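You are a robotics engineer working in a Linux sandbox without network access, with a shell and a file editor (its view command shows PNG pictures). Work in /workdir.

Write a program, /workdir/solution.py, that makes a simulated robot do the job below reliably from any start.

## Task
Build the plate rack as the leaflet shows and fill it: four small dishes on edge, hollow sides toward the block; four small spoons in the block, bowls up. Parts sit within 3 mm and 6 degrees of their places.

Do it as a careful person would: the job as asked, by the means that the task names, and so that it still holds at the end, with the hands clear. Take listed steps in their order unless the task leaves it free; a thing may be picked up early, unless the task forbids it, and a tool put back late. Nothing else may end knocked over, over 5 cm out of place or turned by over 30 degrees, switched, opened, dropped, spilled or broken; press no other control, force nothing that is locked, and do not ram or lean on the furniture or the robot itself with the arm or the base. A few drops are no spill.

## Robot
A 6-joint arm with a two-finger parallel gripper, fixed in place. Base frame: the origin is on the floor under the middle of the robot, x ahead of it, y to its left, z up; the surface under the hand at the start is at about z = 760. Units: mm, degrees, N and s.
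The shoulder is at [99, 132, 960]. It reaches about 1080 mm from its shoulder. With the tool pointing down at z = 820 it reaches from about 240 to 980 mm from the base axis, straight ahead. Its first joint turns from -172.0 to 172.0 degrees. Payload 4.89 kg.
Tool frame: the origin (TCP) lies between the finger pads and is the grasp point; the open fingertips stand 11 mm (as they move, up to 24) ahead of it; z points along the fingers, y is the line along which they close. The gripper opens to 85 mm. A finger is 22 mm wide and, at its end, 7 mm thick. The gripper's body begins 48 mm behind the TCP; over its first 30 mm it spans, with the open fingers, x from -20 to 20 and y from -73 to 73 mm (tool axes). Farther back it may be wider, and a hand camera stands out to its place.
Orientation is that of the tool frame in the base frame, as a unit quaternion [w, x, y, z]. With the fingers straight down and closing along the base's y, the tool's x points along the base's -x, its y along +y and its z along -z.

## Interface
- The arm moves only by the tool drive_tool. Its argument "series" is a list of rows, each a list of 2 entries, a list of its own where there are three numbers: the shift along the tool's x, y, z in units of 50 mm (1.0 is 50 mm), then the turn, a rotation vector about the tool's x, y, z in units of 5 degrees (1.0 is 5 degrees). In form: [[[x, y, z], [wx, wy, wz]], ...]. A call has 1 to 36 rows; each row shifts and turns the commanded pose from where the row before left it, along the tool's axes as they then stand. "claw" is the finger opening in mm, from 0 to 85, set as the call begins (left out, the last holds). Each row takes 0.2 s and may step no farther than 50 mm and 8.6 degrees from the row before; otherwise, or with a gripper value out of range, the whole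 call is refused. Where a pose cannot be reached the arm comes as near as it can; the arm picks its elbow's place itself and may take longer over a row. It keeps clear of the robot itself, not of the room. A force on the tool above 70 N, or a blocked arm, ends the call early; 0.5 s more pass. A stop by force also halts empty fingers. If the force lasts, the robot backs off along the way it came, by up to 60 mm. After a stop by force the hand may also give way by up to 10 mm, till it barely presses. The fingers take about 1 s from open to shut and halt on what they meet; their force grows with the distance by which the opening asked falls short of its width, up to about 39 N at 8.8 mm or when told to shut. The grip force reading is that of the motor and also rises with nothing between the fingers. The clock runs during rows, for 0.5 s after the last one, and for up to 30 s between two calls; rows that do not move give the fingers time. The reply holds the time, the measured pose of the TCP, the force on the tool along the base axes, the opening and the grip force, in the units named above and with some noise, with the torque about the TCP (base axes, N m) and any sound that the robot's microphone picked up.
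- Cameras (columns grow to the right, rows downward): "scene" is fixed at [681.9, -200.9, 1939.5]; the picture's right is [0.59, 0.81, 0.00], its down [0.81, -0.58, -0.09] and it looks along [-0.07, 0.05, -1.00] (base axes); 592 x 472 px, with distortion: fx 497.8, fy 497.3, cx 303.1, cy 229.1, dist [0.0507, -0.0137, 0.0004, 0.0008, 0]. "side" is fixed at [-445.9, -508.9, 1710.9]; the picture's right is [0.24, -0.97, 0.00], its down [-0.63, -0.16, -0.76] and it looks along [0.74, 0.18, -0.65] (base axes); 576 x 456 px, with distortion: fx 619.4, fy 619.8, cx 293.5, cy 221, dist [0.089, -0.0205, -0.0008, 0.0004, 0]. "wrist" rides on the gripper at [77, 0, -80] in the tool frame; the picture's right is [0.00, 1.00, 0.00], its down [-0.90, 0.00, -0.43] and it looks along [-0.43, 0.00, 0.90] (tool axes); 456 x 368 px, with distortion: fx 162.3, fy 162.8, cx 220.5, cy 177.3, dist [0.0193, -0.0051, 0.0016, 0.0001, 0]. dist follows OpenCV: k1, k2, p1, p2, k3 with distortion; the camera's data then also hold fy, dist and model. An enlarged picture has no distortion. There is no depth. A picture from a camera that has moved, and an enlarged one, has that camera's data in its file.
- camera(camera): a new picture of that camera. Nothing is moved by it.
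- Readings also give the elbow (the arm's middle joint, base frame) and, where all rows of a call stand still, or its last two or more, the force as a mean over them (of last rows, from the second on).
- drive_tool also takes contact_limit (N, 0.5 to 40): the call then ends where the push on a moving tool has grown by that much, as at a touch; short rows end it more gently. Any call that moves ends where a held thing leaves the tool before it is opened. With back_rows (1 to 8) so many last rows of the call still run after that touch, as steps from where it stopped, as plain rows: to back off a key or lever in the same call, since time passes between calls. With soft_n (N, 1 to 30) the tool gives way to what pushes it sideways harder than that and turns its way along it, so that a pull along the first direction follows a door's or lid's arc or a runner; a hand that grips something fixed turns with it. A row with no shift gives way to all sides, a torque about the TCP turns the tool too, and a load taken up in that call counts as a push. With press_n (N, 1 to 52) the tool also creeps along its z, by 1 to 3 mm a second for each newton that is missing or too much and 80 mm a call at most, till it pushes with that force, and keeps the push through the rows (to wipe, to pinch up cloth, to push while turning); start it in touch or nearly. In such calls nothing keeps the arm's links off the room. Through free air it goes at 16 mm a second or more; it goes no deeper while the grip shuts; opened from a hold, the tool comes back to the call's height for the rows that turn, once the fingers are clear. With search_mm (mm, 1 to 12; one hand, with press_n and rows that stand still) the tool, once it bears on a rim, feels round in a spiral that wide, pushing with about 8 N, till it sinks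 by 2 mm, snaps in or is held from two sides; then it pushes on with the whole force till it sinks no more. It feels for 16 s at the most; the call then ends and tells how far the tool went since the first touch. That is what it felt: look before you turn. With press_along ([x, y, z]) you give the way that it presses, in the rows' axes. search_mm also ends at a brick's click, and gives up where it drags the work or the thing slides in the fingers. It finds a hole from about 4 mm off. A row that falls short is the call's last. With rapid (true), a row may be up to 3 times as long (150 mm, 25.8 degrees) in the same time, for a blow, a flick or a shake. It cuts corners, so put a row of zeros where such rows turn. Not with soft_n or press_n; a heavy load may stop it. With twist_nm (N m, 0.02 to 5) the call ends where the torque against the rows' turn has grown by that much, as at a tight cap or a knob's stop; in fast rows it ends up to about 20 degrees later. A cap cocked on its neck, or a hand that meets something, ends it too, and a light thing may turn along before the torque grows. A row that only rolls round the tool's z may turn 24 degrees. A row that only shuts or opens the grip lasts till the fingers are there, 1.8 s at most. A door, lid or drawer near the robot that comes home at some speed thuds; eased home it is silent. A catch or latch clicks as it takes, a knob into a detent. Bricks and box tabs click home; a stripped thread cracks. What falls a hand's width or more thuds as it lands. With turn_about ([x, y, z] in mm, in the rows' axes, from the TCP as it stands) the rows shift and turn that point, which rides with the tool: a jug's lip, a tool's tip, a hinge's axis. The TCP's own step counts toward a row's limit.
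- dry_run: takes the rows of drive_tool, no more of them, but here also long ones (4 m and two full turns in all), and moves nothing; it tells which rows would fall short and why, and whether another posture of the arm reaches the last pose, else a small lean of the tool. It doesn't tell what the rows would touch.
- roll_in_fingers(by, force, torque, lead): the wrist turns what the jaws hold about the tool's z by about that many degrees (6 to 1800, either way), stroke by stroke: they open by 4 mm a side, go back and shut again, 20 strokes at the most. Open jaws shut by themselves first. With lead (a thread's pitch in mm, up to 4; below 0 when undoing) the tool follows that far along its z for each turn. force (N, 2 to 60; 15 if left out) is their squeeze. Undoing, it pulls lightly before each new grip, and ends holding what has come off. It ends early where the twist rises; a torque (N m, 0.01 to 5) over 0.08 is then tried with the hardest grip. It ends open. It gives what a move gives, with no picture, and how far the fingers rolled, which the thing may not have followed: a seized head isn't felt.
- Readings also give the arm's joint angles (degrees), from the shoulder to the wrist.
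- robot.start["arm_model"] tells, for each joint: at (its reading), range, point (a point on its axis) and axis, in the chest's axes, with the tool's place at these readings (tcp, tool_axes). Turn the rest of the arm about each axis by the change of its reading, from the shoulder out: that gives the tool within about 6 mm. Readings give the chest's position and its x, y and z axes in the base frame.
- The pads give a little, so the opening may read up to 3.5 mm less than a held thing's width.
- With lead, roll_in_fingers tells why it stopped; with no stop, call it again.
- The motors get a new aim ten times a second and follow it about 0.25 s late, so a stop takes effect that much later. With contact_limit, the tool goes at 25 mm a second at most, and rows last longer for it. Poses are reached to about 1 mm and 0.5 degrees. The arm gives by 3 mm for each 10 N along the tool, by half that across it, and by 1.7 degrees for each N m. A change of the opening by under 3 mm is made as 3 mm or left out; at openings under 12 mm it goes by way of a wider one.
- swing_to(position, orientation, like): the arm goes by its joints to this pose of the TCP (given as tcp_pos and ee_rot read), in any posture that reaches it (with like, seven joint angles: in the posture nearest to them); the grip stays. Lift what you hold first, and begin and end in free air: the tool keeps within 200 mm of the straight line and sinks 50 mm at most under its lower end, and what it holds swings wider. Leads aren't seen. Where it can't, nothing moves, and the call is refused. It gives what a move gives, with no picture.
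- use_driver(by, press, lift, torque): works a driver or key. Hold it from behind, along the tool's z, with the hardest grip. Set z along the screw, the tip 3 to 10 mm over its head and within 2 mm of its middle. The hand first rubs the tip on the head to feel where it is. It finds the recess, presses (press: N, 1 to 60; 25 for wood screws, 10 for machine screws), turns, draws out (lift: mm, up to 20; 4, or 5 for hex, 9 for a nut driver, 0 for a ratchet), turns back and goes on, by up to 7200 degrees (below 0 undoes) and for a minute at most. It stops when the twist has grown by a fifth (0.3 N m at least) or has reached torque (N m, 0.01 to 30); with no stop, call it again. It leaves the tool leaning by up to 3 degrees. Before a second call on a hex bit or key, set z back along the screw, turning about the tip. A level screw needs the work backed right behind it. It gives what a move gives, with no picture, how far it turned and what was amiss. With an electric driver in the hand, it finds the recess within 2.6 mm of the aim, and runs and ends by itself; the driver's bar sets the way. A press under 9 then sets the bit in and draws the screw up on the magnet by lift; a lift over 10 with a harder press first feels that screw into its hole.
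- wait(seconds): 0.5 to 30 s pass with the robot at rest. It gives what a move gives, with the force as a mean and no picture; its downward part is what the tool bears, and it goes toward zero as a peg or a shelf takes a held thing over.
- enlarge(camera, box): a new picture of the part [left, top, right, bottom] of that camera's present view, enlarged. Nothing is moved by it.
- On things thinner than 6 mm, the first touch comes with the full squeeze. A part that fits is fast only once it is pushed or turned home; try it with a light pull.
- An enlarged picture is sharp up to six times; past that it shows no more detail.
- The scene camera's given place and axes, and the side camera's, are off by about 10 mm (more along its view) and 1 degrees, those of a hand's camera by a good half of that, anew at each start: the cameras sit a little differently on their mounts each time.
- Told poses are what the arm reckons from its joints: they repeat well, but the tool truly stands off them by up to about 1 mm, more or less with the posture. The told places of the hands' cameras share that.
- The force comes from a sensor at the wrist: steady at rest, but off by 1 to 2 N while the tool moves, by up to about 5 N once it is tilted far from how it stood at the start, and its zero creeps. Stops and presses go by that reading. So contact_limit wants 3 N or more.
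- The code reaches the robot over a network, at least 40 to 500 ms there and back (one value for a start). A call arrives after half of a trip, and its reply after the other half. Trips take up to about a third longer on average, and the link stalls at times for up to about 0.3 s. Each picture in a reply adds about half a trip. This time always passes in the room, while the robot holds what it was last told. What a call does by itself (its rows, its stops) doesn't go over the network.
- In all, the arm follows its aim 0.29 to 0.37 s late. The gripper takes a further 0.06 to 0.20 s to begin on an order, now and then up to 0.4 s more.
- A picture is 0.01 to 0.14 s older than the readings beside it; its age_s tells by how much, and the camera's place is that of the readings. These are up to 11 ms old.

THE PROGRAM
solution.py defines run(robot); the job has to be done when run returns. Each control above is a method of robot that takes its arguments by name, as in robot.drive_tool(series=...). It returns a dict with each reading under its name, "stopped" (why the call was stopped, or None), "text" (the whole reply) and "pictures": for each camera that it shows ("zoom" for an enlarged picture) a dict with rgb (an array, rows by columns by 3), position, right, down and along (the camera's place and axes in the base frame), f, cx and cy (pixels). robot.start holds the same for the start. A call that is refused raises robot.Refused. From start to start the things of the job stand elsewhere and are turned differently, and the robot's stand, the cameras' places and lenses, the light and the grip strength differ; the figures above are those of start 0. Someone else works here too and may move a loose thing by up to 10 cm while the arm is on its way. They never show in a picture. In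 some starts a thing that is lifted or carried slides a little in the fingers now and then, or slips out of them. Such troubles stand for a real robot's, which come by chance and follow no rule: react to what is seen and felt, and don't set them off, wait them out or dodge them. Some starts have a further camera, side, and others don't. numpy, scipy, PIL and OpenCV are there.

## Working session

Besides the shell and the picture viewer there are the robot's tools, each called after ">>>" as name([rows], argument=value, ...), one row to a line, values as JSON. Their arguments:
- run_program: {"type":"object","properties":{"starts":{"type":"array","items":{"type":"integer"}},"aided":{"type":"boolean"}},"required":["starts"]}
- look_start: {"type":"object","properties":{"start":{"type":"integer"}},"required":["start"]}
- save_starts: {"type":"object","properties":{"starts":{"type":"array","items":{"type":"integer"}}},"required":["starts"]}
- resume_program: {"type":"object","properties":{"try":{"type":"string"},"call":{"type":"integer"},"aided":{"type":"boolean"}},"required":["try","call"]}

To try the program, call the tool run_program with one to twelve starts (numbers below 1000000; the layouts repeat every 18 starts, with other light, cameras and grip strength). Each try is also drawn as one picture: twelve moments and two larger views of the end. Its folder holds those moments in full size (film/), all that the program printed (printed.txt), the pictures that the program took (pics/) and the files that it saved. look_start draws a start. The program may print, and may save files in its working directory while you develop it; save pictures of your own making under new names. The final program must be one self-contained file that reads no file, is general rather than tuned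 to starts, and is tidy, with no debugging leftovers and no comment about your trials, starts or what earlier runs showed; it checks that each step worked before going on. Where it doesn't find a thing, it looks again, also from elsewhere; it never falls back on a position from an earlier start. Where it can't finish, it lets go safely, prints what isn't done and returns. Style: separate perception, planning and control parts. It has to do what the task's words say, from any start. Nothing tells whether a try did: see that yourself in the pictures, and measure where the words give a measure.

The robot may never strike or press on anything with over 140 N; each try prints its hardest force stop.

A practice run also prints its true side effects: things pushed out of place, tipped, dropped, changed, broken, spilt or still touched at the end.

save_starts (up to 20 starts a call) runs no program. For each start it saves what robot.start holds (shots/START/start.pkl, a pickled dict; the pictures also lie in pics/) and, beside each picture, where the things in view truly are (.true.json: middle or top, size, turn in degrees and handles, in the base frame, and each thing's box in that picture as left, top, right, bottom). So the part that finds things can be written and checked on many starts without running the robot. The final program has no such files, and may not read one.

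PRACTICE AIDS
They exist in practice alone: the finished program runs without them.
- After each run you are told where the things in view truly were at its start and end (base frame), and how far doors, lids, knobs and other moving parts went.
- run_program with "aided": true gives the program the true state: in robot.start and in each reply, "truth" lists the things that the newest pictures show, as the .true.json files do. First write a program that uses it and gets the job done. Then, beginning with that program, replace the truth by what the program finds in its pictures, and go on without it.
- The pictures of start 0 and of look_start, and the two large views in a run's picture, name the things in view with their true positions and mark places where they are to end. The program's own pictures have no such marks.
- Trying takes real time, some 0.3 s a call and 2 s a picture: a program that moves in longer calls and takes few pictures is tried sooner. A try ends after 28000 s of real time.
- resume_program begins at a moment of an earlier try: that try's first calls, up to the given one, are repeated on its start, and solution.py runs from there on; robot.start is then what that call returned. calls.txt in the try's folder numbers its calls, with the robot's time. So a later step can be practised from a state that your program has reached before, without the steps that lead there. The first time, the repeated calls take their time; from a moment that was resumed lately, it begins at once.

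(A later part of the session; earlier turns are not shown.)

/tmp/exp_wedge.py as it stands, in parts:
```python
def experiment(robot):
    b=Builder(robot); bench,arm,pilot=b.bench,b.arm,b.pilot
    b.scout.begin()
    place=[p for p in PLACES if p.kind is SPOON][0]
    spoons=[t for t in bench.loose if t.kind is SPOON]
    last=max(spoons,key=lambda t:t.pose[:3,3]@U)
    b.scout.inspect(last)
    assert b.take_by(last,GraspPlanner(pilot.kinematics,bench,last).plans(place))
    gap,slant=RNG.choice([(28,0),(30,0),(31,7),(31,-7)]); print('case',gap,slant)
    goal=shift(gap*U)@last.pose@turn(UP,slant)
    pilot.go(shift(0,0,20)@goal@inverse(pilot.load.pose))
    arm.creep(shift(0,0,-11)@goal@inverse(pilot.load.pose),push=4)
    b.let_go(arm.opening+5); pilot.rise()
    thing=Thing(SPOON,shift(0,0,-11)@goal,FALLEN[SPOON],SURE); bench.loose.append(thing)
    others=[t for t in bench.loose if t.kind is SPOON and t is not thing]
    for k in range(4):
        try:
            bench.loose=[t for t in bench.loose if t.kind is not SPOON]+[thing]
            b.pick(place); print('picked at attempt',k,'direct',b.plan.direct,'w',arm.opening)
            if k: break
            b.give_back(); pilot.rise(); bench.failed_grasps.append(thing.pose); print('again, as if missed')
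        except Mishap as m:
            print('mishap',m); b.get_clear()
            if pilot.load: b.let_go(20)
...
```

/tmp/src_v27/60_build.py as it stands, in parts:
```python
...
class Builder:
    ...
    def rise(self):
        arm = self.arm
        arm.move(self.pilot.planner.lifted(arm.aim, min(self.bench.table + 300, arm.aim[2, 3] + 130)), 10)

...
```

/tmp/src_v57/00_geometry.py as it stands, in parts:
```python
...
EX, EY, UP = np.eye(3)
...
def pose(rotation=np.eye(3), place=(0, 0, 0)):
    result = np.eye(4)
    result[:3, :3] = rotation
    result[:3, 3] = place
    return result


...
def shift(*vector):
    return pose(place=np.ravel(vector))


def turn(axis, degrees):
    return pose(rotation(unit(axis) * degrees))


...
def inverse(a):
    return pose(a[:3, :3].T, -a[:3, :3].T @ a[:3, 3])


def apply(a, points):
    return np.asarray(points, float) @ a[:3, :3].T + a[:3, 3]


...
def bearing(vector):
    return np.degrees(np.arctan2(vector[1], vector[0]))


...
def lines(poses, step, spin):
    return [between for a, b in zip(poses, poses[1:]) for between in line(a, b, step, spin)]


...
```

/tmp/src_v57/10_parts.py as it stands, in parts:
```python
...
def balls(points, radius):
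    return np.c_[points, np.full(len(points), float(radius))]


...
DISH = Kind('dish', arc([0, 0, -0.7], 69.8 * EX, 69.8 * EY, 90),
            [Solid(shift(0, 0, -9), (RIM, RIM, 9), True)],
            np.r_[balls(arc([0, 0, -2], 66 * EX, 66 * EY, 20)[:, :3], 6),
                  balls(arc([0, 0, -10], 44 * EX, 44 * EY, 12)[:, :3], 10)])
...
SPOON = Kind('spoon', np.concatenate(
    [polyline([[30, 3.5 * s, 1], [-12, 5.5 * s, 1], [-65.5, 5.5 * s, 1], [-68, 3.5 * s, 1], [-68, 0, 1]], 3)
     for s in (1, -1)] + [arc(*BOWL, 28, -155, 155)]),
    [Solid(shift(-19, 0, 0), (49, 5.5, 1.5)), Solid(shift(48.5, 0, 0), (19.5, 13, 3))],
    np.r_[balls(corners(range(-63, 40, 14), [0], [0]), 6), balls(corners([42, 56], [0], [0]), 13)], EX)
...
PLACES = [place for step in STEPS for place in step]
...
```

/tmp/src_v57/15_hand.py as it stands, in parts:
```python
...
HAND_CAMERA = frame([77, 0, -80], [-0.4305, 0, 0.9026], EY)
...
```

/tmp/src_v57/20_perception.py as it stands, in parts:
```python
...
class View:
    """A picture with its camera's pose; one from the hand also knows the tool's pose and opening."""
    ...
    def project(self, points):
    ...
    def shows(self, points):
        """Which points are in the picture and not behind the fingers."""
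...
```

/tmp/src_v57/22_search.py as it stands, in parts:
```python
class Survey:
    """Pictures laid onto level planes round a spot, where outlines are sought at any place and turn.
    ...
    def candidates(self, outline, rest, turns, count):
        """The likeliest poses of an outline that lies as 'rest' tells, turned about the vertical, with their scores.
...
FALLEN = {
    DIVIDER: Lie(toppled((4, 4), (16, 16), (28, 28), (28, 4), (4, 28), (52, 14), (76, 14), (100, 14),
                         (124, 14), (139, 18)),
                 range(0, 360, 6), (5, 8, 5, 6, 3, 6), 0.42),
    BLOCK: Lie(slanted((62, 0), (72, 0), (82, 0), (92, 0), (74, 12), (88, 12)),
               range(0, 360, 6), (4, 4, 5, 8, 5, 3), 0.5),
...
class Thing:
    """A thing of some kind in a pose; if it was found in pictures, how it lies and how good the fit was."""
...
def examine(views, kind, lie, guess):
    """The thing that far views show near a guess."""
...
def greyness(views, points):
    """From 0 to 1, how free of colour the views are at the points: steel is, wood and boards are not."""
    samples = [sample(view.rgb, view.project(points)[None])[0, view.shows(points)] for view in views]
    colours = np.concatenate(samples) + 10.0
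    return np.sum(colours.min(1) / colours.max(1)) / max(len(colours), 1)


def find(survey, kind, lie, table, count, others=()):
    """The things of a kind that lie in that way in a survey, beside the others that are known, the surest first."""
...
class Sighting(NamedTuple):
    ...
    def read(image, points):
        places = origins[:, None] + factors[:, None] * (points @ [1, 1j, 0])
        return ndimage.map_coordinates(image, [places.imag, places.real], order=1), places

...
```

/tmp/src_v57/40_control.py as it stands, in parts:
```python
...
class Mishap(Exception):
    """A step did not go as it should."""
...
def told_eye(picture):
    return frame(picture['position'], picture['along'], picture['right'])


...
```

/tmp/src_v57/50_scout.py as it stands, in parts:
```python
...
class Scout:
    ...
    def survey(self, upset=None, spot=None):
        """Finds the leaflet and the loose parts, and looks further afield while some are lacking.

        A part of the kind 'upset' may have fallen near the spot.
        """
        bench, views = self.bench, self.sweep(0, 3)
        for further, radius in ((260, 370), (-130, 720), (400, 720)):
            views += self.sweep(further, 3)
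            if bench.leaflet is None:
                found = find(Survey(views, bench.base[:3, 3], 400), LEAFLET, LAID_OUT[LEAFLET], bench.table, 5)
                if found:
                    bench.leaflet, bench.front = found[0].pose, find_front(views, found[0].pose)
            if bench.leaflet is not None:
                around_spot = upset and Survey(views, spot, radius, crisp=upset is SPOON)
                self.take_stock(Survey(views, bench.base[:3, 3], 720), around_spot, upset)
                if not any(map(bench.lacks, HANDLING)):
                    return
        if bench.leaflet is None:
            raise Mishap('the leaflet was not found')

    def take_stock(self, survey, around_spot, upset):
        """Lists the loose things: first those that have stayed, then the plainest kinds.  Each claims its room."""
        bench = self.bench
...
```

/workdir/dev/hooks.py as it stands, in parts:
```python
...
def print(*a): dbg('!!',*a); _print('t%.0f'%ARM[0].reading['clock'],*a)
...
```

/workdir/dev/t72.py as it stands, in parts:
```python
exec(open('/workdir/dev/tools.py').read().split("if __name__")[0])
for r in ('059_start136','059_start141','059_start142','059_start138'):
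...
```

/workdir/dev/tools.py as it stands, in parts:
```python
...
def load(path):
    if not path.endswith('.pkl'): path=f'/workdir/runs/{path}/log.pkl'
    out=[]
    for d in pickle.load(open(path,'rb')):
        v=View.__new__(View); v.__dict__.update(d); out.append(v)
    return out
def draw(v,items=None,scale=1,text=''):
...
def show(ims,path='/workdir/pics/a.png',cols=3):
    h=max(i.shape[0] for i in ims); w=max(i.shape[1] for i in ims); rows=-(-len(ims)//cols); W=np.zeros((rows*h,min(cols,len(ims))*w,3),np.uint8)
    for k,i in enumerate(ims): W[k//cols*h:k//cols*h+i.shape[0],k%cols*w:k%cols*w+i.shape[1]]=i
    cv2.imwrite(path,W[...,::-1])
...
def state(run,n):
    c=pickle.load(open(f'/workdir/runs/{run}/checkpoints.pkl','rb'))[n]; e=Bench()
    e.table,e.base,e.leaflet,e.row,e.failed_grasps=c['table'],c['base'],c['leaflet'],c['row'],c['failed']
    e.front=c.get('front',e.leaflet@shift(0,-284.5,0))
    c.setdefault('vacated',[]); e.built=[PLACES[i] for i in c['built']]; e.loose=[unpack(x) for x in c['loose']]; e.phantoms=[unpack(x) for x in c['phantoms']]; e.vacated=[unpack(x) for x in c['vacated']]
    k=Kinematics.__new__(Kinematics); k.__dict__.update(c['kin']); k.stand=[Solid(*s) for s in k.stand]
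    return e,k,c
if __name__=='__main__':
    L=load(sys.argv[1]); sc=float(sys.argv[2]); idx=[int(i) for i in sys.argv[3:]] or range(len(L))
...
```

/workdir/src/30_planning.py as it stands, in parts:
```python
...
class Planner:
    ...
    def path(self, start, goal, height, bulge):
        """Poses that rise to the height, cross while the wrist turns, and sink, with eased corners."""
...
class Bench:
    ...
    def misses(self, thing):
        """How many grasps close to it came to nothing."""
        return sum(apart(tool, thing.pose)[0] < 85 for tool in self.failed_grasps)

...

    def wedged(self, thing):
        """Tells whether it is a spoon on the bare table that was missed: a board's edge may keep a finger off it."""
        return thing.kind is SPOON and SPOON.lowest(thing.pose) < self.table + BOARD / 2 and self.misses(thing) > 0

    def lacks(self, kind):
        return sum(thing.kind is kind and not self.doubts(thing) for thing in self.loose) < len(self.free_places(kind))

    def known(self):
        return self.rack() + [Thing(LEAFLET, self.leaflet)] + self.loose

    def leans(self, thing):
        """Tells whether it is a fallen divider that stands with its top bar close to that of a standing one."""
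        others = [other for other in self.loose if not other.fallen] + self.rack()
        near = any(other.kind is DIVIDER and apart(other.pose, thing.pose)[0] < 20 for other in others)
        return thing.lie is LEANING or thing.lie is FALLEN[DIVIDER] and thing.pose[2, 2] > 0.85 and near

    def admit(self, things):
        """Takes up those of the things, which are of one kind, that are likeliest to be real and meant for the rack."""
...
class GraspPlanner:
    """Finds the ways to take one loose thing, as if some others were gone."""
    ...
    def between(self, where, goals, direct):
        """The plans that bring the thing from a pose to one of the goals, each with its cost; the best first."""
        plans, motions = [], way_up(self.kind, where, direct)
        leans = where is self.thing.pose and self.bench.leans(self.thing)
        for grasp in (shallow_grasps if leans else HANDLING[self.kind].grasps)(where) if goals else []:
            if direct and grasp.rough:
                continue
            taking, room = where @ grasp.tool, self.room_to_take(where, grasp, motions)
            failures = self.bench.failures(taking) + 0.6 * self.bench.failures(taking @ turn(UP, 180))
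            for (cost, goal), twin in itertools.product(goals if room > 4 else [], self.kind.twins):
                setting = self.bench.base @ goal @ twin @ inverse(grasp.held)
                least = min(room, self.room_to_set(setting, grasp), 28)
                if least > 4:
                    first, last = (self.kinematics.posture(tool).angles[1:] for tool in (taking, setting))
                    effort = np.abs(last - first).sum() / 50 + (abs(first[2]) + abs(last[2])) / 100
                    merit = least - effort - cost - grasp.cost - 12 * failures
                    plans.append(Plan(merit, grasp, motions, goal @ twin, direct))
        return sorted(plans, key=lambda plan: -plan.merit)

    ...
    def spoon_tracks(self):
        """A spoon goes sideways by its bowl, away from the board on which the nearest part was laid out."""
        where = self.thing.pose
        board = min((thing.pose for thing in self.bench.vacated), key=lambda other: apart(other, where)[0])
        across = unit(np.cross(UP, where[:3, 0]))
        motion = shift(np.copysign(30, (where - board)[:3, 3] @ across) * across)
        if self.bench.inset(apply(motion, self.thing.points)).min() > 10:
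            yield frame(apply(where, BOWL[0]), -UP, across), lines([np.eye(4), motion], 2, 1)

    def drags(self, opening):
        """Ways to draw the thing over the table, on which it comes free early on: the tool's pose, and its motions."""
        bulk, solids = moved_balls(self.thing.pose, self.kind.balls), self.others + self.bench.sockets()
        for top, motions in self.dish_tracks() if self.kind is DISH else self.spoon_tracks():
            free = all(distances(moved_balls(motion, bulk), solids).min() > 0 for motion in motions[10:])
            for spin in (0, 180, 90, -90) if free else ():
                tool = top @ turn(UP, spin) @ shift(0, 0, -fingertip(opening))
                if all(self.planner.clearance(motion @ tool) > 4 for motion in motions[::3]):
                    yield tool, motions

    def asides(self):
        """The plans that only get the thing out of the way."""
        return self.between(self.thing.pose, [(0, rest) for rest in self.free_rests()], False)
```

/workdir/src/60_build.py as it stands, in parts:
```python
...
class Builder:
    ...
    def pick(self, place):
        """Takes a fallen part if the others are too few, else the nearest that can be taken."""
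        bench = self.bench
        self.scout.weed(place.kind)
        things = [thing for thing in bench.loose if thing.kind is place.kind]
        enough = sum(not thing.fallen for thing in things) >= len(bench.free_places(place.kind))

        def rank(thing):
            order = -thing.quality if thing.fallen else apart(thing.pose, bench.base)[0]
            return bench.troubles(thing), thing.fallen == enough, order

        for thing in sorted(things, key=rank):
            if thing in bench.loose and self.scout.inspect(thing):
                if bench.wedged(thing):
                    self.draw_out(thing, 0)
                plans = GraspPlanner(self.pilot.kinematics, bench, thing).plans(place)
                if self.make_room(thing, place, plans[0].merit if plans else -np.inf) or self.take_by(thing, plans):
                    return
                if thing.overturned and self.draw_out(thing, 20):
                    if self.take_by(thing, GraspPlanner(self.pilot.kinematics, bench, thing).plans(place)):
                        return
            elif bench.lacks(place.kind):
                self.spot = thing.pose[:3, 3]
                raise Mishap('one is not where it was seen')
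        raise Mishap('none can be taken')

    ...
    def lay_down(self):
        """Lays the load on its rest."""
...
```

```bash
cd /workdir; python - <<'EOF'
p='src/30_planning.py'; s=open(p).read()
def rep(a,b):
    global s
    assert s.count(a)==1,a; s=s.replace(a,b)
rep('''    def wedged(self, thing):
        """Tells whether it is a spoon on the bare table that was missed: a board's edge may keep a finger off it."""
''','''    def stranded(self, thing):
        """Tells whether it is a spoon that was missed on the bare table, where a board's edge may be in the way."""
''')
rep("np.copysign(30, ","np.copysign(20, ")
rep("lines([np.eye(4), motion], 2, 1)","lines([np.eye(4), motion], 1.5, 1)")
rep('''        leans = where is self.thing.pose and self.bench.leans(self.thing)
''','''        leans = where is self.thing.pose and self.bench.leans(self.thing)
        stranded = where is self.thing.pose and self.bench.stranded(self.thing)
''')
rep("            if direct and grasp.rough:\n","            if direct and grasp.rough or stranded and not grasp.rough:\n")
open(p,'w').write(s)
p='src/60_build.py'; s=open(p).read()
rep("if bench.wedged(thing):","if bench.stranded(thing) and bench.misses(thing) % 3 == 1:")
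open(p,'w').write(s)
EOF
python - <<'EOF'
s=open('/tmp/exp_wedge.py').read()
s=s.replace('''            if k: break
''','''            if k:
                if not b.plan.direct:
                    b.lay_down(); pilot.rise(); thing=bench.loose[-1]; b.pick(place); print('retaken; direct',b.plan.direct,'q',pilot.load.quality)
                break
''')
open('/tmp/exp_wedge.py','w').write(s)
EOF
dev/mk.sh /tmp/exp_wedge.py
```

```text
(no output)
```

>>> run_program(starts=[184,183,186,188,192,187])

```text
start 184: the program ran to its end; ended at 387 s after 275 calls; force stops 0; side effects: rack spoon is still touched; picture: runs/071_start184/film.png
truly, at the start (base frame, mm): plate rack base middle [651.0, -339.0, 776.0], turned -135.0 degrees; wire divider middle [500.0, -490.0, 833.0], turned -135.0 degrees; wire divider middle [477.0, -513.0, 833.0], turned -135.0 degrees; wire divider middle [454.0, -536.0, 833.0], turned -135.0 degrees; wire divider middle [432.0, -558.0, 833.0], turned -135.0 degrees; wire divider middle [409.0, -581.0, 833.0], turned -135.0 degrees; small steel dish middle [926.0, 21.0, 777.0], turned 43.0 degrees; small steel dish middle [804.0, -92.0, 777.0], turned 43.0 degrees; small steel dish middle [1085.0, -74.0, 777.0], turned -145.0 degrees; small steel dish middle [957.0, -231.0, 777.0], turned 52.0 degrees; spoon block middle [491.0, -296.0, 790.0], turned 101.0 degrees; small steel spoon middle [354.0, -570.0, 778.0], turned -135.0 degrees; small steel spoon middle [331.0, -593.0, 778.0], turned -135.0 degrees; small steel spoon middle [308.0, -615.0, 778.0], turned -135.0 degrees; small steel spoon middle [286.0, -638.0, 778.0], turned -135.0 degrees; small blue board middle [385.0, -548.0, 771.0], turned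 -135.0 degrees
truly, at the end (base frame, mm): plate rack base middle [651.0, -339.0, 776.0], turned -135.0 degrees; wire divider middle [500.0, -490.0, 833.0], turned -135.0 degrees; wire divider middle [477.0, -513.0, 833.0], turned -135.0 degrees; wire divider middle [454.0, -535.0, 833.0], turned -135.0 degrees; wire divider middle [432.0, -558.0, 833.0], turned -135.0 degrees; wire divider middle [409.0, -580.0, 833.0], turned -135.0 degrees; small steel dish middle [926.0, 21.0, 777.0], turned 43.0 degrees; small steel dish middle [804.0, -92.0, 777.0], turned 43.0 degrees; small steel dish middle [1085.0, -74.0, 777.0], turned -145.0 degrees; small steel dish middle [957.0, -231.0, 777.0], turned 52.0 degrees; spoon block middle [491.0, -296.0, 790.0], turned 101.0 degrees; small steel spoon middle [355.0, -568.0, 778.0], turned -135.0 degrees; small steel spoon middle [332.0, -590.0, 778.0], turned -135.0 degrees; small steel spoon middle [310.0, -613.0, 778.0], turned -135.0 degrees; small steel spoon middle [285.0, -637.0, 813.0], turned -135.0 degrees; small blue board middle [387.0, -546.0, 771.0], turned -135.0 degrees
t177 case 31 7
t232 mishap the fingers met something beside it
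t320 picked at attempt 1 direct False w 10.5
t387 retaken; direct True q 0.8316466332799085

start 183: the program ran to its end; ended at 471 s after 279 calls; force stops 0; side effects: rack spoon is still touched; picture: runs/071_start183/film.png
truly, at the start (base frame, mm): plate rack base middle [544.0, -233.0, 776.0], turned -135.0 degrees; wire divider middle [394.0, -384.0, 833.0], turned -135.0 degrees; wire divider middle [371.0, -407.0, 833.0], turned -135.0 degrees; wire divider middle [348.0, -429.0, 833.0], turned -135.0 degrees; wire divider middle [326.0, -452.0, 833.0], turned -135.0 degrees; wire divider middle [303.0, -475.0, 833.0], turned -135.0 degrees; small steel dish middle [811.0, 118.0, 777.0], turned 46.0 degrees; small steel dish middle [696.0, -1.0, 777.0], turned 46.0 degrees; small steel dish middle [986.0, -35.0, 777.0], turned -113.0 degrees; small steel dish middle [838.0, -145.0, 777.0], turned 53.0 degrees; spoon block middle [342.0, -253.0, 796.0], turned -66.0 degrees; small steel spoon middle [248.0, -464.0, 778.0], turned -135.0 degrees; small steel spoon middle [225.0, -487.0, 778.0], turned -135.0 degrees; small steel spoon middle [202.0, -509.0, 778.0], turned -135.0 degrees; small steel spoon middle [180.0, -532.0, 778.0], turned -135.0 degrees; small blue board middle [279.0, -442.0, 771.0], turned -135.0 degrees
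truly, at the end (base frame, mm): plate rack base middle [544.0, -233.0, 776.0], turned -135.0 degrees; wire divider middle [392.0, -386.0, 833.0], turned -135.0 degrees; wire divider middle [369.0, -409.0, 833.0], turned -135.0 degrees; wire divider middle [347.0, -431.0, 833.0], turned -135.0 degrees; wire divider middle [324.0, -454.0, 833.0], turned -135.0 degrees; wire divider middle [301.0, -476.0, 833.0], turned -135.0 degrees; small steel dish middle [811.0, 118.0, 777.0], turned 46.0 degrees; small steel dish middle [696.0, -1.0, 777.0], turned 46.0 degrees; small steel dish middle [986.0, -35.0, 777.0], turned -113.0 degrees; small steel dish middle [838.0, -145.0, 777.0], turned 53.0 degrees; spoon block middle [342.0, -252.0, 796.0], turned -66.0 degrees; small steel spoon middle [248.0, -464.0, 778.0], turned -135.0 degrees; small steel spoon middle [225.0, -487.0, 778.0], turned -135.0 degrees; small steel spoon middle [202.0, -509.0, 778.0], turned -135.0 degrees; small steel spoon middle [180.0, -531.0, 813.0], turned -135.0 degrees; small blue board middle [279.0, -442.0, 771.0], turned -135.0 degrees
t216 case 28 0
t285 mishap the fingers met something beside it
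t398 picked at attempt 1 direct False w 10.0
t470 retaken; direct True q 0.8246817689753781

start 186: the program ran to its end; ended at 413 s after 278 calls; force stops 0; side effects: rack spoon is still touched; picture: runs/071_start186/film.png
truly, at the start (base frame, mm): plate rack base middle [509.0, -269.0, 776.0], turned -135.0 degrees; wire divider middle [358.0, -420.0, 833.0], turned -135.0 degrees; wire divider middle [336.0, -442.0, 833.0], turned -135.0 degrees; wire divider middle [313.0, -465.0, 833.0], turned -135.0 degrees; wire divider middle [290.0, -487.0, 833.0], turned -135.0 degrees; wire divider middle [268.0, -510.0, 833.0], turned -135.0 degrees; small steel dish middle [765.0, 74.0, 777.0], turned 45.0 degrees; small steel dish middle [648.0, -44.0, 777.0], turned 45.0 degrees; small steel dish middle [938.0, -47.0, 777.0], turned 80.0 degrees; small steel dish middle [798.0, -208.0, 777.0], turned -124.0 degrees; spoon block middle [344.0, -240.0, 790.0], turned 110.0 degrees; small steel spoon middle [212.0, -499.0, 778.0], turned -135.0 degrees; small steel spoon middle [190.0, -522.0, 778.0], turned -135.0 degrees; small steel spoon middle [167.0, -545.0, 778.0], turned -135.0 degrees; small steel spoon middle [144.0, -567.0, 778.0], turned -135.0 degrees; lid middle [173.0, -817.0, 997.0], turned 45.0 degrees
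truly, at the end (base frame, mm): plate rack base middle [509.0, -269.0, 776.0], turned -135.0 degrees; wire divider middle [357.0, -421.0, 833.0], turned -135.0 degrees; wire divider middle [334.0, -444.0, 833.0], turned -135.0 degrees; wire divider middle [311.0, -466.0, 833.0], turned -135.0 degrees; wire divider middle [289.0, -489.0, 833.0], turned -135.0 degrees; wire divider middle [266.0, -512.0, 833.0], turned -135.0 degrees; small steel dish middle [765.0, 74.0, 777.0], turned 45.0 degrees; small steel dish middle [648.0, -44.0, 777.0], turned 45.0 degrees; small steel dish middle [938.0, -47.0, 777.0], turned 80.0 degrees; small steel dish middle [798.0, -208.0, 777.0], turned -124.0 degrees; spoon block middle [344.0, -240.0, 790.0], turned 110.0 degrees; small steel spoon middle [212.0, -499.0, 778.0], turned -135.0 degrees; small steel spoon middle [190.0, -522.0, 778.0], turned -135.0 degrees; small steel spoon middle [167.0, -544.0, 778.0], turned -135.0 degrees; small steel spoon middle [146.0, -567.0, 813.0], turned -135.0 degrees; small blue board middle [244.0, -477.0, 771.0], turned -135.0 degrees
t181 case 31 7
t244 picked at attempt 0 direct True w 10.4
t261 again, as if missed
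t351 picked at attempt 1 direct False w 10.4
t413 retaken; direct True q 0.9117756539885963

start 188: the program ran to its end; ended at 430 s after 272 calls; force stops 0; side effects: rack spoon is still touched; picture: runs/071_start188/film.png
truly, at the start (base frame, mm): plate rack base middle [615.0, -163.0, 776.0], turned -135.0 degrees; wire divider middle [464.0, -313.0, 833.0], turned -135.0 degrees; wire divider middle [442.0, -336.0, 833.0], turned -135.0 degrees; wire divider middle [419.0, -359.0, 833.0], turned -135.0 degrees; wire divider middle [396.0, -381.0, 833.0], turned -135.0 degrees; wire divider middle [374.0, -404.0, 833.0], turned -135.0 degrees; small steel dish middle [880.0, 183.0, 777.0], turned 45.0 degrees; small steel dish middle [762.0, 67.0, 777.0], turned 45.0 degrees; small steel dish middle [1053.0, 85.0, 777.0], turned 61.0 degrees; small steel dish middle [878.0, -51.0, 777.0], turned 45.0 degrees; spoon block middle [463.0, -136.0, 790.0], turned -38.0 degrees; small steel spoon middle [318.0, -393.0, 778.0], turned -135.0 degrees; small steel spoon middle [296.0, -416.0, 778.0], turned -135.0 degrees; small steel spoon middle [273.0, -438.0, 778.0], turned -135.0 degrees; small steel spoon middle [250.0, -461.0, 778.0], turned -135.0 degrees; plate rack leaflet middle [718.0, -324.0, 893.0], turned -135.0 degrees
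truly, at the end (base frame, mm): plate rack base middle [615.0, -163.0, 776.0], turned -135.0 degrees; wire divider middle [463.0, -315.0, 833.0], turned -135.0 degrees; wire divider middle [440.0, -338.0, 833.0], turned -135.0 degrees; wire divider middle [417.0, -360.0, 833.0], turned -135.0 degrees; wire divider middle [395.0, -383.0, 833.0], turned -135.0 degrees; wire divider middle [372.0, -406.0, 833.0], turned -135.0 degrees; small steel dish middle [880.0, 183.0, 777.0], turned 45.0 degrees; small steel dish middle [762.0, 67.0, 777.0], turned 45.0 degrees; small steel dish middle [1053.0, 85.0, 777.0], turned 61.0 degrees; small steel dish middle [878.0, -51.0, 777.0], turned 45.0 degrees; spoon block middle [463.0, -136.0, 790.0], turned -38.0 degrees; small steel spoon middle [318.0, -393.0, 778.0], turned -135.0 degrees; small steel spoon middle [296.0, -416.0, 778.0], turned -135.0 degrees; small steel spoon middle [273.0, -438.0, 778.0], turned -135.0 degrees; small steel spoon middle [250.0, -461.0, 813.0], turned -135.0 degrees; small blue board middle [350.0, -371.0, 771.0], turned -135.0 degrees
t197 case 28 0
t263 mishap it is not in the fingers as it should be
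t362 picked at attempt 1 direct False w 9.9
t430 retaken; direct True q 0.7777178675936273

start 192: the program ran to its end; ended at 603 s after 379 calls; force stops 0; side effects: rack spoon is still touched; picture: runs/071_start192/film.png
truly, at the start (base frame, mm): plate rack base middle [452.0, -272.0, 776.0], turned -130.0 degrees; wire divider middle [323.0, -455.0, 833.0], turned -135.0 degrees; wire divider middle [300.0, -478.0, 833.0], turned -135.0 degrees; wire divider middle [278.0, -500.0, 833.0], turned -135.0 degrees; wire divider middle [255.0, -523.0, 833.0], turned -135.0 degrees; wire divider middle [232.0, -545.0, 833.0], turned -135.0 degrees; small steel dish middle [767.0, 39.0, 777.0], turned 44.0 degrees; small steel dish middle [647.0, -76.0, 777.0], turned 44.0 degrees; small steel dish middle [890.0, -91.0, 777.0], turned 44.0 degrees; small steel dish middle [762.0, -195.0, 777.0], turned 44.0 degrees; spoon block middle [216.0, -383.0, 798.0], turned -36.0 degrees; small steel spoon middle [177.0, -535.0, 778.0], turned -135.0 degrees; small steel spoon middle [154.0, -557.0, 778.0], turned -135.0 degrees; small steel spoon middle [132.0, -580.0, 778.0], turned -135.0 degrees; small steel spoon middle [109.0, -603.0, 778.0], turned -135.0 degrees; plate rack leaflet middle [574.0, -472.0, 893.0], turned -135.0 degrees
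truly, at the end (base frame, mm): plate rack base middle [452.0, -272.0, 776.0], turned -130.0 degrees; wire divider middle [321.0, -457.0, 833.0], turned -135.0 degrees; wire divider middle [299.0, -479.0, 833.0], turned -135.0 degrees; wire divider middle [276.0, -502.0, 833.0], turned -135.0 degrees; wire divider middle [253.0, -525.0, 833.0], turned -135.0 degrees; wire divider middle [231.0, -547.0, 833.0], turned -135.0 degrees; small steel dish middle [767.0, 39.0, 777.0], turned 44.0 degrees; small steel dish middle [647.0, -76.0, 777.0], turned 44.0 degrees; small steel dish middle [890.0, -91.0, 777.0], turned 44.0 degrees; small steel dish middle [762.0, -195.0, 777.0], turned 44.0 degrees; spoon block middle [216.0, -383.0, 798.0], turned -36.0 degrees; small steel spoon middle [177.0, -535.0, 778.0], turned -135.0 degrees; small steel spoon middle [154.0, -557.0, 778.0], turned -135.0 degrees; small steel spoon middle [132.0, -580.0, 778.0], turned -135.0 degrees; small steel spoon middle [109.0, -603.0, 813.0], turned -134.0 degrees; small blue board middle [209.0, -513.0, 771.0], turned -135.0 degrees
t225 case 31 -7
t334 mishap the fingers met something beside it
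t529 picked at attempt 1 direct False w 9.9
t603 retaken; direct True q 0.9259930062051615

start 187: the program ran to its end; ended at 421 s after 276 calls; force stops 0; side effects: rack spoon is still touched; picture: runs/071_start187/film.png
truly, at the start (base frame, mm): plate rack base middle [580.0, -269.0, 776.0], turned -135.0 degrees; wire divider middle [429.0, -420.0, 833.0], turned -135.0 degrees; wire divider middle [406.0, -442.0, 833.0], turned -135.0 degrees; wire divider middle [384.0, -465.0, 833.0], turned -135.0 degrees; wire divider middle [361.0, -487.0, 833.0], turned -135.0 degrees; wire divider middle [338.0, -510.0, 833.0], turned -135.0 degrees; small steel dish middle [852.0, 81.0, 777.0], turned 40.0 degrees; small steel dish middle [724.0, -25.0, 777.0], turned 40.0 degrees; small steel dish middle [1025.0, -77.0, 777.0], turned -34.0 degrees; small steel dish middle [831.0, -152.0, 777.0], turned 40.0 degrees; spoon block middle [315.0, -332.0, 798.0], turned -64.0 degrees; small steel spoon middle [283.0, -499.0, 778.0], turned -135.0 degrees; small steel spoon middle [260.0, -522.0, 778.0], turned -135.0 degrees; small steel spoon middle [238.0, -545.0, 778.0], turned -135.0 degrees; small steel spoon middle [215.0, -567.0, 778.0], turned -135.0 degrees; small blue board middle [315.0, -477.0, 771.0], turned -135.0 degrees
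truly, at the end (base frame, mm): plate rack base middle [580.0, -269.0, 776.0], turned -135.0 degrees; wire divider middle [428.0, -421.0, 833.0], turned -135.0 degrees; wire divider middle [405.0, -443.0, 833.0], turned -135.0 degrees; wire divider middle [383.0, -466.0, 833.0], turned -135.0 degrees; wire divider middle [360.0, -488.0, 833.0], turned -135.0 degrees; wire divider middle [338.0, -511.0, 833.0], turned -135.0 degrees; small steel dish middle [852.0, 81.0, 777.0], turned 40.0 degrees; small steel dish middle [724.0, -25.0, 777.0], turned 40.0 degrees; small steel dish middle [1025.0, -77.0, 777.0], turned -34.0 degrees; small steel dish middle [831.0, -152.0, 777.0], turned 40.0 degrees; spoon block middle [316.0, -332.0, 798.0], turned -64.0 degrees; small steel spoon middle [284.0, -499.0, 778.0], turned -135.0 degrees; small steel spoon middle [261.0, -521.0, 778.0], turned -135.0 degrees; small steel spoon middle [238.0, -544.0, 778.0], turned -135.0 degrees; small steel spoon middle [214.0, -567.0, 813.0], turned -135.0 degrees; small blue board middle [315.0, -477.0, 771.0], turned -135.0 degrees
t192 case 31 7
t251 mishap the fingers met something beside it
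t353 picked at attempt 1 direct False w 10.1
t421 retaken; direct True q 0.7890719849378894
```

```bash
cd /workdir; cat > /tmp/t183.py <<'EOF'
exec(open('/workdir/dev/tools.py').read().split("if __name__")[0])
e,k,c=state('071_start184',-1)
src=open('/tmp/src_v57/30_planning.py').read(); i=src.index('    def drags'); j=src.index('    def asides')
exec('class Old(GraspPlanner):\n'+src[i:j])
for x,y in ((150,-230),(-200,-200),(330,-190)):
    where=pose(np.eye(3),apply(e.leaflet,[x,y,0])*[1,1,0]+[0,0,e.table+2])@turn(EX,180)
    t=Thing(DISH,where,FALLEN[DISH],.8); e.loose=[]
    a=list(itertools.islice(Old(k,e,t).drags(20),8)); b=list(itertools.islice(GraspPlanner(k,e,t).drags(20),8))
    print(len(a),len(b),all(np.allclose(p[0],q[0]) and np.allclose(p[1],q[1]) for p,q in zip(a,b)))
EOF
python /tmp/t183.py; sed -n 1,148p src/22_search.py; ls runs/069_start184/pics | sort -n | awk -F_ '$1>1925 && $1<2075 && /png/{printf "%s ",$1}'
```

```text
0 0 True
8 8 True
0 0 True


class Survey:
    """Pictures laid onto level planes round a spot, where outlines are sought at any place and turn.

    A crisp survey keeps only the crests of the edges.
    """

    CELL = 2.5

    def __init__(self, views, centre, radius, crisp=False):
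        self.views, self.crisp, self.spectra = views, crisp, {}
        self.count = fft.next_fast_len(int(2 * radius / self.CELL))
        self.corner = np.asarray(centre[:2], float) - self.count * self.CELL / 2

    def edges(self, rgb):
        """The edges of a picture, as complex numbers with twice their direction."""
        slope_x, slope_y = gradients(rgb)
        field = (slope_x + 1j * slope_y) ** 2 @ np.ones(3, np.float32)
        power = np.abs(field)
        if not self.crisp:
            return field / (power + 0.03)
        crest = np.maximum(np.sqrt(power) - cv2.GaussianBlur(np.sqrt(power), (0, 0), 1.5), 0)
        return field / (power + 1e-9) * crest / (crest + 0.02)

    def spectrum(self, height):
        """The transform of the edges on one plane."""
        if height not in self.spectra:
            few = self.count // 6
            steps = ((np.arange(few) + 0.5) * self.count / few - 0.5) * self.CELL
            x, y = np.meshgrid(self.corner[0] + steps, self.corner[1] + steps)
            points = np.dstack([x, y, np.full_like(x, height)])
            total, cover = np.zeros((self.count, self.count), np.complex64), 0.15
            for view in self.views:
                weight = view.shows(points) * unit(view.eye[:3, 3] - points)[..., 2] ** 3
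                if weight.any():
                    pixels = cv2.resize(view.project(points).astype(np.float32), total.shape)
                    weight = cv2.resize(weight.astype(np.float32), total.shape)
                    total += weight * self.edges(sample(view.rgb, pixels))
                    cover += weight
            self.spectra[height] = fft.fft2(total / cover)
        return self.spectra[height]

    def candidates(self, outline, rest, turns, count):
        """The likeliest poses of an outline that lies as 'rest' tells, turned about the vertical, with their scores.

        Edges that run on beyond the outline's ends count against it.
        """
        rows = moved_outline(rest, outline)
        rows = rows[np.abs(rows[:, 5]) < 0.95]
        heights = np.round(rest[2, 3] / 4) * 4 + np.round((rows[:, 2] - rest[2, 3]) / 12) * 12
        length, best, best_turn = np.ptp(rows[:, 0]) + 8, -np.inf, 0
        for degrees in turns:
            product = 0
            for height in np.unique(heights):
                template = np.zeros((self.count, self.count), np.complex64)
                for offset, weight in ((0, 1), (length, -0.25), (-length, -0.25)):
                    layer = moved_outline(turn(UP, degrees) @ shift(offset, 0, 0), rows[heights == height])
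                    cells = np.round(layer[:, :2] / self.CELL).astype(int) % self.count
                    np.add.at(template, (cells[:, 1], cells[:, 0]), weight * (layer[:, 4] - 1j * layer[:, 3]) ** 2)
                product = product + self.spectrum(height) * fft.fft2(template).conj()
            score = fft.ifft2(product).real / (rows[:, 3:5] ** 2).sum()
            best, best_turn = np.maximum(best, score), np.where(score > best, degrees, best_turn)
        peaks = np.argwhere(best == ndimage.maximum_filter(best, 9))
        peaks = peaks[np.argsort(-best[tuple(peaks.T)])[:count]]
        return [(best[row, column], shift(*self.corner + self.CELL * np.array([column, row]), 0)
                 @ turn(UP, best_turn[row, column]) @ rest) for row, column in peaks]


class Lie(NamedTuple):
    """A way to lie on the table: the poses above it, the turns to try, how loosely such a pose holds,
    and the least quality of a true fit."""
    poses: list
    turns: range
    spread: tuple
    least: float


def toppled(*entries):
    """The poses of a divider whose top bar and leg tips are at these heights."""
    return [shift(0, 0, bar) @ turn(EX, np.degrees(np.arccos((bar - tips) / LEG))) for bar, tips in entries]


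def slanted(*entries):
    """Poses at these heights, with their x axes sloping by these angles."""
    return [shift(0, 0, height) @ turn(EY, degrees) for height, degrees in entries]


LAID_OUT = {
    BASE: Lie([shift(0, 0, BASE_HEIGHT)], range(0, 180, 3), (4, 4, 0, 0, 0, 2), 0.45),
    LEAFLET: Lie([np.eye(4)], range(0, 360, 3), (5, 5, 0, 0, 0, 2), 0.36),
    BLOCK: Lie([shift(0, 0, 64)], range(0, 180, 5), (4, 4, 4, 4, 4, 3), 0.52),
    DISH: Lie([shift(0, 0, 25)], range(1), (8, 8, 4, 6, 6, 0), 0.48),
    SPOON: Lie([shift(0, 0, 19)], range(0, 360, 5), (4, 3, 3, 0, 2, 3), 0.55),
    DIVIDER: Lie([shift(0, 0, 134)], range(0, 180, 5), (4, 4, 3, 3, 1, 2), 0.35)}
FALLEN = {
    DIVIDER: Lie(toppled((4, 4), (16, 16), (28, 28), (28, 4), (4, 28), (52, 14), (76, 14), (100, 14),
                         (124, 14), (139, 18)),
                 range(0, 360, 6), (5, 8, 5, 6, 3, 6), 0.42),
    BLOCK: Lie(slanted((62, 0), (72, 0), (82, 0), (92, 0), (74, 12), (88, 12)),
               range(0, 360, 6), (4, 4, 5, 8, 5, 3), 0.5),
    DISH: Lie(slanted((4, 0), (18, 0), (28, 0), (40, 0), (152, 0), (12, 10), (30, 10), (38, 20), (48, 35), (62, 55),
                      (72, 75), (150, 20)),
              range(0, 360, 15), (8, 8, 6, 8, 8, 0), 0.48),
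    SPOON: Lie(slanted((3, 0), (11, 0), (21, 0), (30, 0), (82, 0), (11, 8), (23, 8), (21, 16), (40, 32), (60, 55),
                       (11, -8), (23, -8), (21, -16), (40, -32), (60, -55)),
               range(0, 360, 5), (4, 3, 5, 10, 5, 3), 0.52)}
LEANING = Lie([], range(0), (2, 2, 1.5, 1.5, 1, 2), 0.39)   # a divider that leans on a standing one

SURE = 1.0  # the quality of a thing that was laid down or seen on the rack


class Thing:
    """A thing of some kind in a pose; if it was found in pictures, how it lies and how good the fit was."""

    def __init__(self, kind, where, lie=None, quality=0.0):
        self.kind, self.pose, self.lie, self.quality = kind, where, lie, quality

    @property
    def points(self):
        return apply(self.pose, self.kind.outline[:, :3])

    @property
    def fallen(self):
        return self.lie is not LAID_OUT[self.kind]

    @property
    def overturned(self):
        return self.kind is DISH and self.pose[2, 2] < -0.7

    def overlaps(self, other):
        """Tells whether another thing of its kind has most of its edges in common with it."""
        return other.kind is self.kind and np.median(cdist(self.points, other.points).min(1)) < 6

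    def clashes(self, others):
        """Tells whether it shares so much of its edges or of its room with other things that it can't be real."""
        points, akin = self.points, [other.points for other in others if other.kind is self.kind]
        if akin and np.mean(cdist(points, np.concatenate(akin)).min(1) < 6) > 0.25:
            return True
        points = np.r_[points[::3], apply(self.pose, self.kind.balls[:, :3])]
        return np.mean(distances(balls(points, 0), bulk_of(others)) < -5) > 0.05


def bulk_of(things):
    return [solid for thing in things for solid in thing.kind.bulk(thing.pose)]


def edge_on(view, kind, where):
1946 1950 1954 1958 1962 1966 1971 1975 1979 1983 1987 1991 1995 1999 2003 2007 2011 2015 2020 2024 2028 2032 2036 2040 2044 2048 2052 2056 2060 2064 2068 2072 
```

```bash
cd /workdir; cat > /tmp/t184.py <<'EOF'
exec(open('/workdir/dev/tools.py').read().split("if __name__")[0])
from PIL import Image
e,k,c=state('071_start184',-1); mount=c['mount']
def view(n,opening=10):
    f=f'/workdir/runs/069_start184/pics/{n}_zoom'; p=json.load(open(f+'.json')); p['rgb']=np.array(Image.open(f+'.png').convert('RGB'))
    exact=told_eye(p)@inverse(HAND_CAMERA); return View(p,exact@mount,exact,opening)
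ns=[1971,1975,1979,1983,1987,1991,1995,1999,2003,2007,2011,2015,2020,2024,2028,2032,2036,2040,2044,2048,2052,2056]
V_=[view(n) for n in ns]; spot=np.array([245,-635,765.])
for n,v in zip(ns,V_): print(n,v.eye[:3,3].round(),v.shows(spot[None])[0],end='; ')
print()
lie=FALLEN[SPOON]; ims=[]
for views in (V_[:16],V_):
    S=Survey(views,spot,370,crisp=True)
    g=[x for rest in lie.poses for x in S.candidates(SPOON.outline,shift(0,0,e.table)@rest,lie.turns,24)]
    g=sorted([(s*greyness(views,apply(T,SPOON.balls[:,:3])),T) for s,T in g],key=lambda x:-x[0])
    near=[(i,s,T) for i,(s,T) in enumerate(g) if np.hypot(*(T[:2,3]-spot[:2]))<40][:8]
    for i,s,T in near:
        t=examine(views,SPOON,lie,T); print(i,'%.2f'%s,T[:3,3].round(),round(bearing(T[:3,0])),'q%.2f'%t.quality,t.pose[:3,3].round())
    print('top',[round(s,2) for s,_ in g[:50:7]])
    if near:
        t=max((examine(views,SPOON,lie,T) for _,_,T in near),key=lambda t:t.quality)
        for v in views:
            if v.shows(spot[None])[0] and len(ims)<8:
                im=draw(v,[(SPOON.outline,t.pose)],3); u,w=(v.project(spot[None])[0]*3).astype(int); ims.append(im[max(w-200,0):w+200,max(u-200,0):u+200])
show(ims,cols=4)
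EOF
time python /tmp/t184.py
```

```text
1971 [ 589. -200. 1068.] False; 1975 [ 648.  140. 1260.] False; 1979 [ 662.  -12. 1260.] False; 1983 [ 643. -164. 1261.] False; 1987 [ 588. -307. 1260.] False; 1991 [ 503. -433. 1261.] False; 1995 [ 389. -537. 1260.] True; 1999 [ 256. -612. 1260.] True; 2003 [ 400. -612. 1260.] False; 2007 [ 498. -536. 1260.] False; 2011 [ 583. -444. 1260.] False; 2015 [ 648. -339. 1261.] False; 2020 [ 697. -223. 1260.] False; 2024 [ 725. -102. 1260.] False; 2028 [ 731.   23. 1261.] False; 2032 [ 498.  187. 1260.] False; 2036 [ 532.   42. 1260.] False; 2040 [ 522. -107. 1259.] False; 2044 [ 473. -247. 1260.] False; 2048 [ 387. -369. 1260.] True; 2052 [ 269. -461. 1260.] True; 2056 [ 131. -517. 1259.] True; 
0 0.41 [ 239. -629.  771.] -50 q0.45 [ 240. -632.  766.]
1 0.40 [ 239. -631.  763.] -50 q0.45 [ 240. -632.  766.]
8 0.37 [ 236. -626.  771.] -50 q0.45 [ 240. -631.  766.]
16 0.35 [ 244. -629.  781.] -55 q0.47 [ 240. -632.  766.]
18 0.35 [ 239. -629.  771.] -55 q0.46 [ 240. -632.  766.]
20 0.34 [ 241. -626.  783.] -55 q0.45 [ 240. -632.  767.]
30 0.33 [ 236. -626.  781.] -50 q0.44 [ 240. -632.  767.]
36 0.32 [ 239. -629.  783.] -50 q0.43 [ 240. -632.  767.]
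top [np.float64(0.41), np.float64(0.37), np.float64(0.36), np.float64(0.34), np.float64(0.33), np.float64(0.32), np.float64(0.32), np.float64(0.31)]
3 0.37 [ 239. -629.  771.] -50 q0.50 [ 240. -632.  766.]
5 0.37 [ 236. -629.  763.] -50 q0.50 [ 240. -632.  766.]
14 0.34 [ 236. -626.  771.] -55 q0.52 [ 240. -632.  766.]
15 0.34 [ 236. -626.  771.] -50 q0.51 [ 239. -631.  766.]
45 0.30 [ 244. -629.  781.] -55 q0.51 [ 240. -632.  766.]
54 0.29 [ 234. -634.  781.] -55 q0.32 [ 238. -630.  768.]
61 0.29 [ 269. -664.  763.] 140 q0.06 [ 271. -659.  770.]
69 0.28 [ 231. -631.  783.] 130 q0.20 [ 231. -635.  766.]
top [np.float64(0.39), np.float64(0.36), np.float64(0.34), np.float64(0.32), np.float64(0.31), np.float64(0.3), np.float64(0.3), np.float64(0.3)]
real	0m20.055s
user	0m21.600s
sys	0m0.540s
```

View /workdir/pics/a.png

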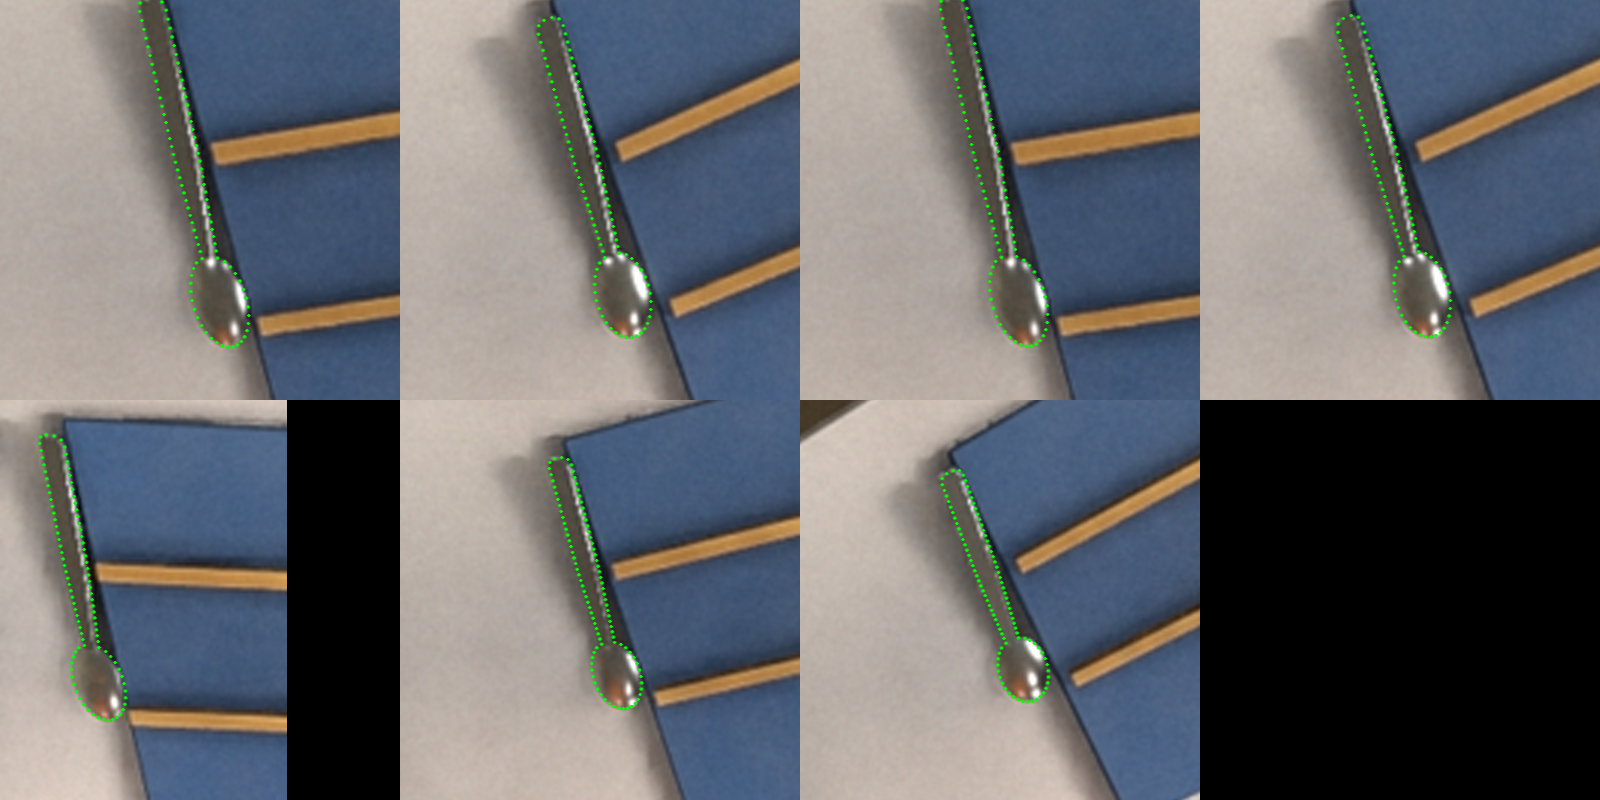

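```bash
cd /workdir; python - <<'EOF'
def rep(p,a,b):
    s=open(p).read(); assert s.count(a)==1,a; open(p,'w').write(s.replace(a,b))
rep('src/22_search.py','''# a divider that leans on a standing one
''','''# a divider that leans on a standing one
SHADED = FALLEN[SPOON]._replace(least=0.48)                 # a spoon whose outline runs into an edge beside it
''')
rep('src/50_scout.py','''            raise Mishap('the leaflet was not found')
''','''            raise Mishap('the leaflet was not found')
        if upset is SPOON and bench.lacks(SPOON):
            bench.admit(find(around_spot, SPOON, SHADED, bench.table, 12, bench.known()))
''')
EOF
cat > /tmp/t185.py <<'EOF'
exec(open('/workdir/dev/tools.py').read().split("if __name__")[0])
from PIL import Image
e,k,c=state('071_start184',-1); mount=c['mount']
def view(n,opening=10):
    f=f'/workdir/runs/069_start184/pics/{n}_zoom'; p=json.load(open(f+'.json')); p['rgb']=np.array(Image.open(f+'.png').convert('RGB'))
    exact=told_eye(p)@inverse(HAND_CAMERA); return View(p,exact@mount,exact,opening)
alln=sorted(int(os.path.basename(f).split('_')[0]) for f in glob.glob('/workdir/runs/069_start184/pics/*_zoom.png'))
a=int(sys.argv[1]); ns=[n for n in alln if n>=a][:28]; views=[view(n) for n in ns]; views=[v for v in views if v.eye[2,3]>1150]; print(len(views))
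e.built=list(PLACES[:-1]); e.loose=[]
t0=time.time(); found=find(Survey(views,np.array([245,-635,765.]),720,crisp=True),SPOON,SHADED,e.table,12,e.known())
print([(round(t.quality,2),t.pose[:3,3].round()) for t in found],time.time()-t0)
e.admit(found); print('admitted',[(round(t.quality,2),t.pose[:3,3].round()) for t in e.loose])
EOF
export OMP_NUM_THREADS=1 OPENBLAS_NUM_THREADS=1; python /tmp/t185.py 1975 & python /tmp/t185.py 2120; wait
```

```text
28
[(np.float64(0.52), array([ 820., -859.,  780.])), (np.float64(0.5), array([  518., -1015.,   768.])), (np.float64(0.5), array([  518., -1014.,   769.])), (np.float64(0.5), array([ 240., -632.,  766.])), (np.float64(0.5), array([ 240., -632.,  766.])), (np.float64(0.49), array([  523., -1021.,   765.]))] 49.81036710739136
admitted [(np.float64(0.5), array([ 240., -632.,  766.]))]
28
[(np.float64(0.5), array([  518., -1016.,   768.])), (np.float64(0.49), array([ 239., -632.,  766.])), (np.float64(0.49), array([ 240., -632.,  765.])), (np.float64(0.48), array([  518., -1013.,   770.]))] 51.53225111961365
admitted [(np.float64(0.49), array([ 239., -632.,  766.]))]
```

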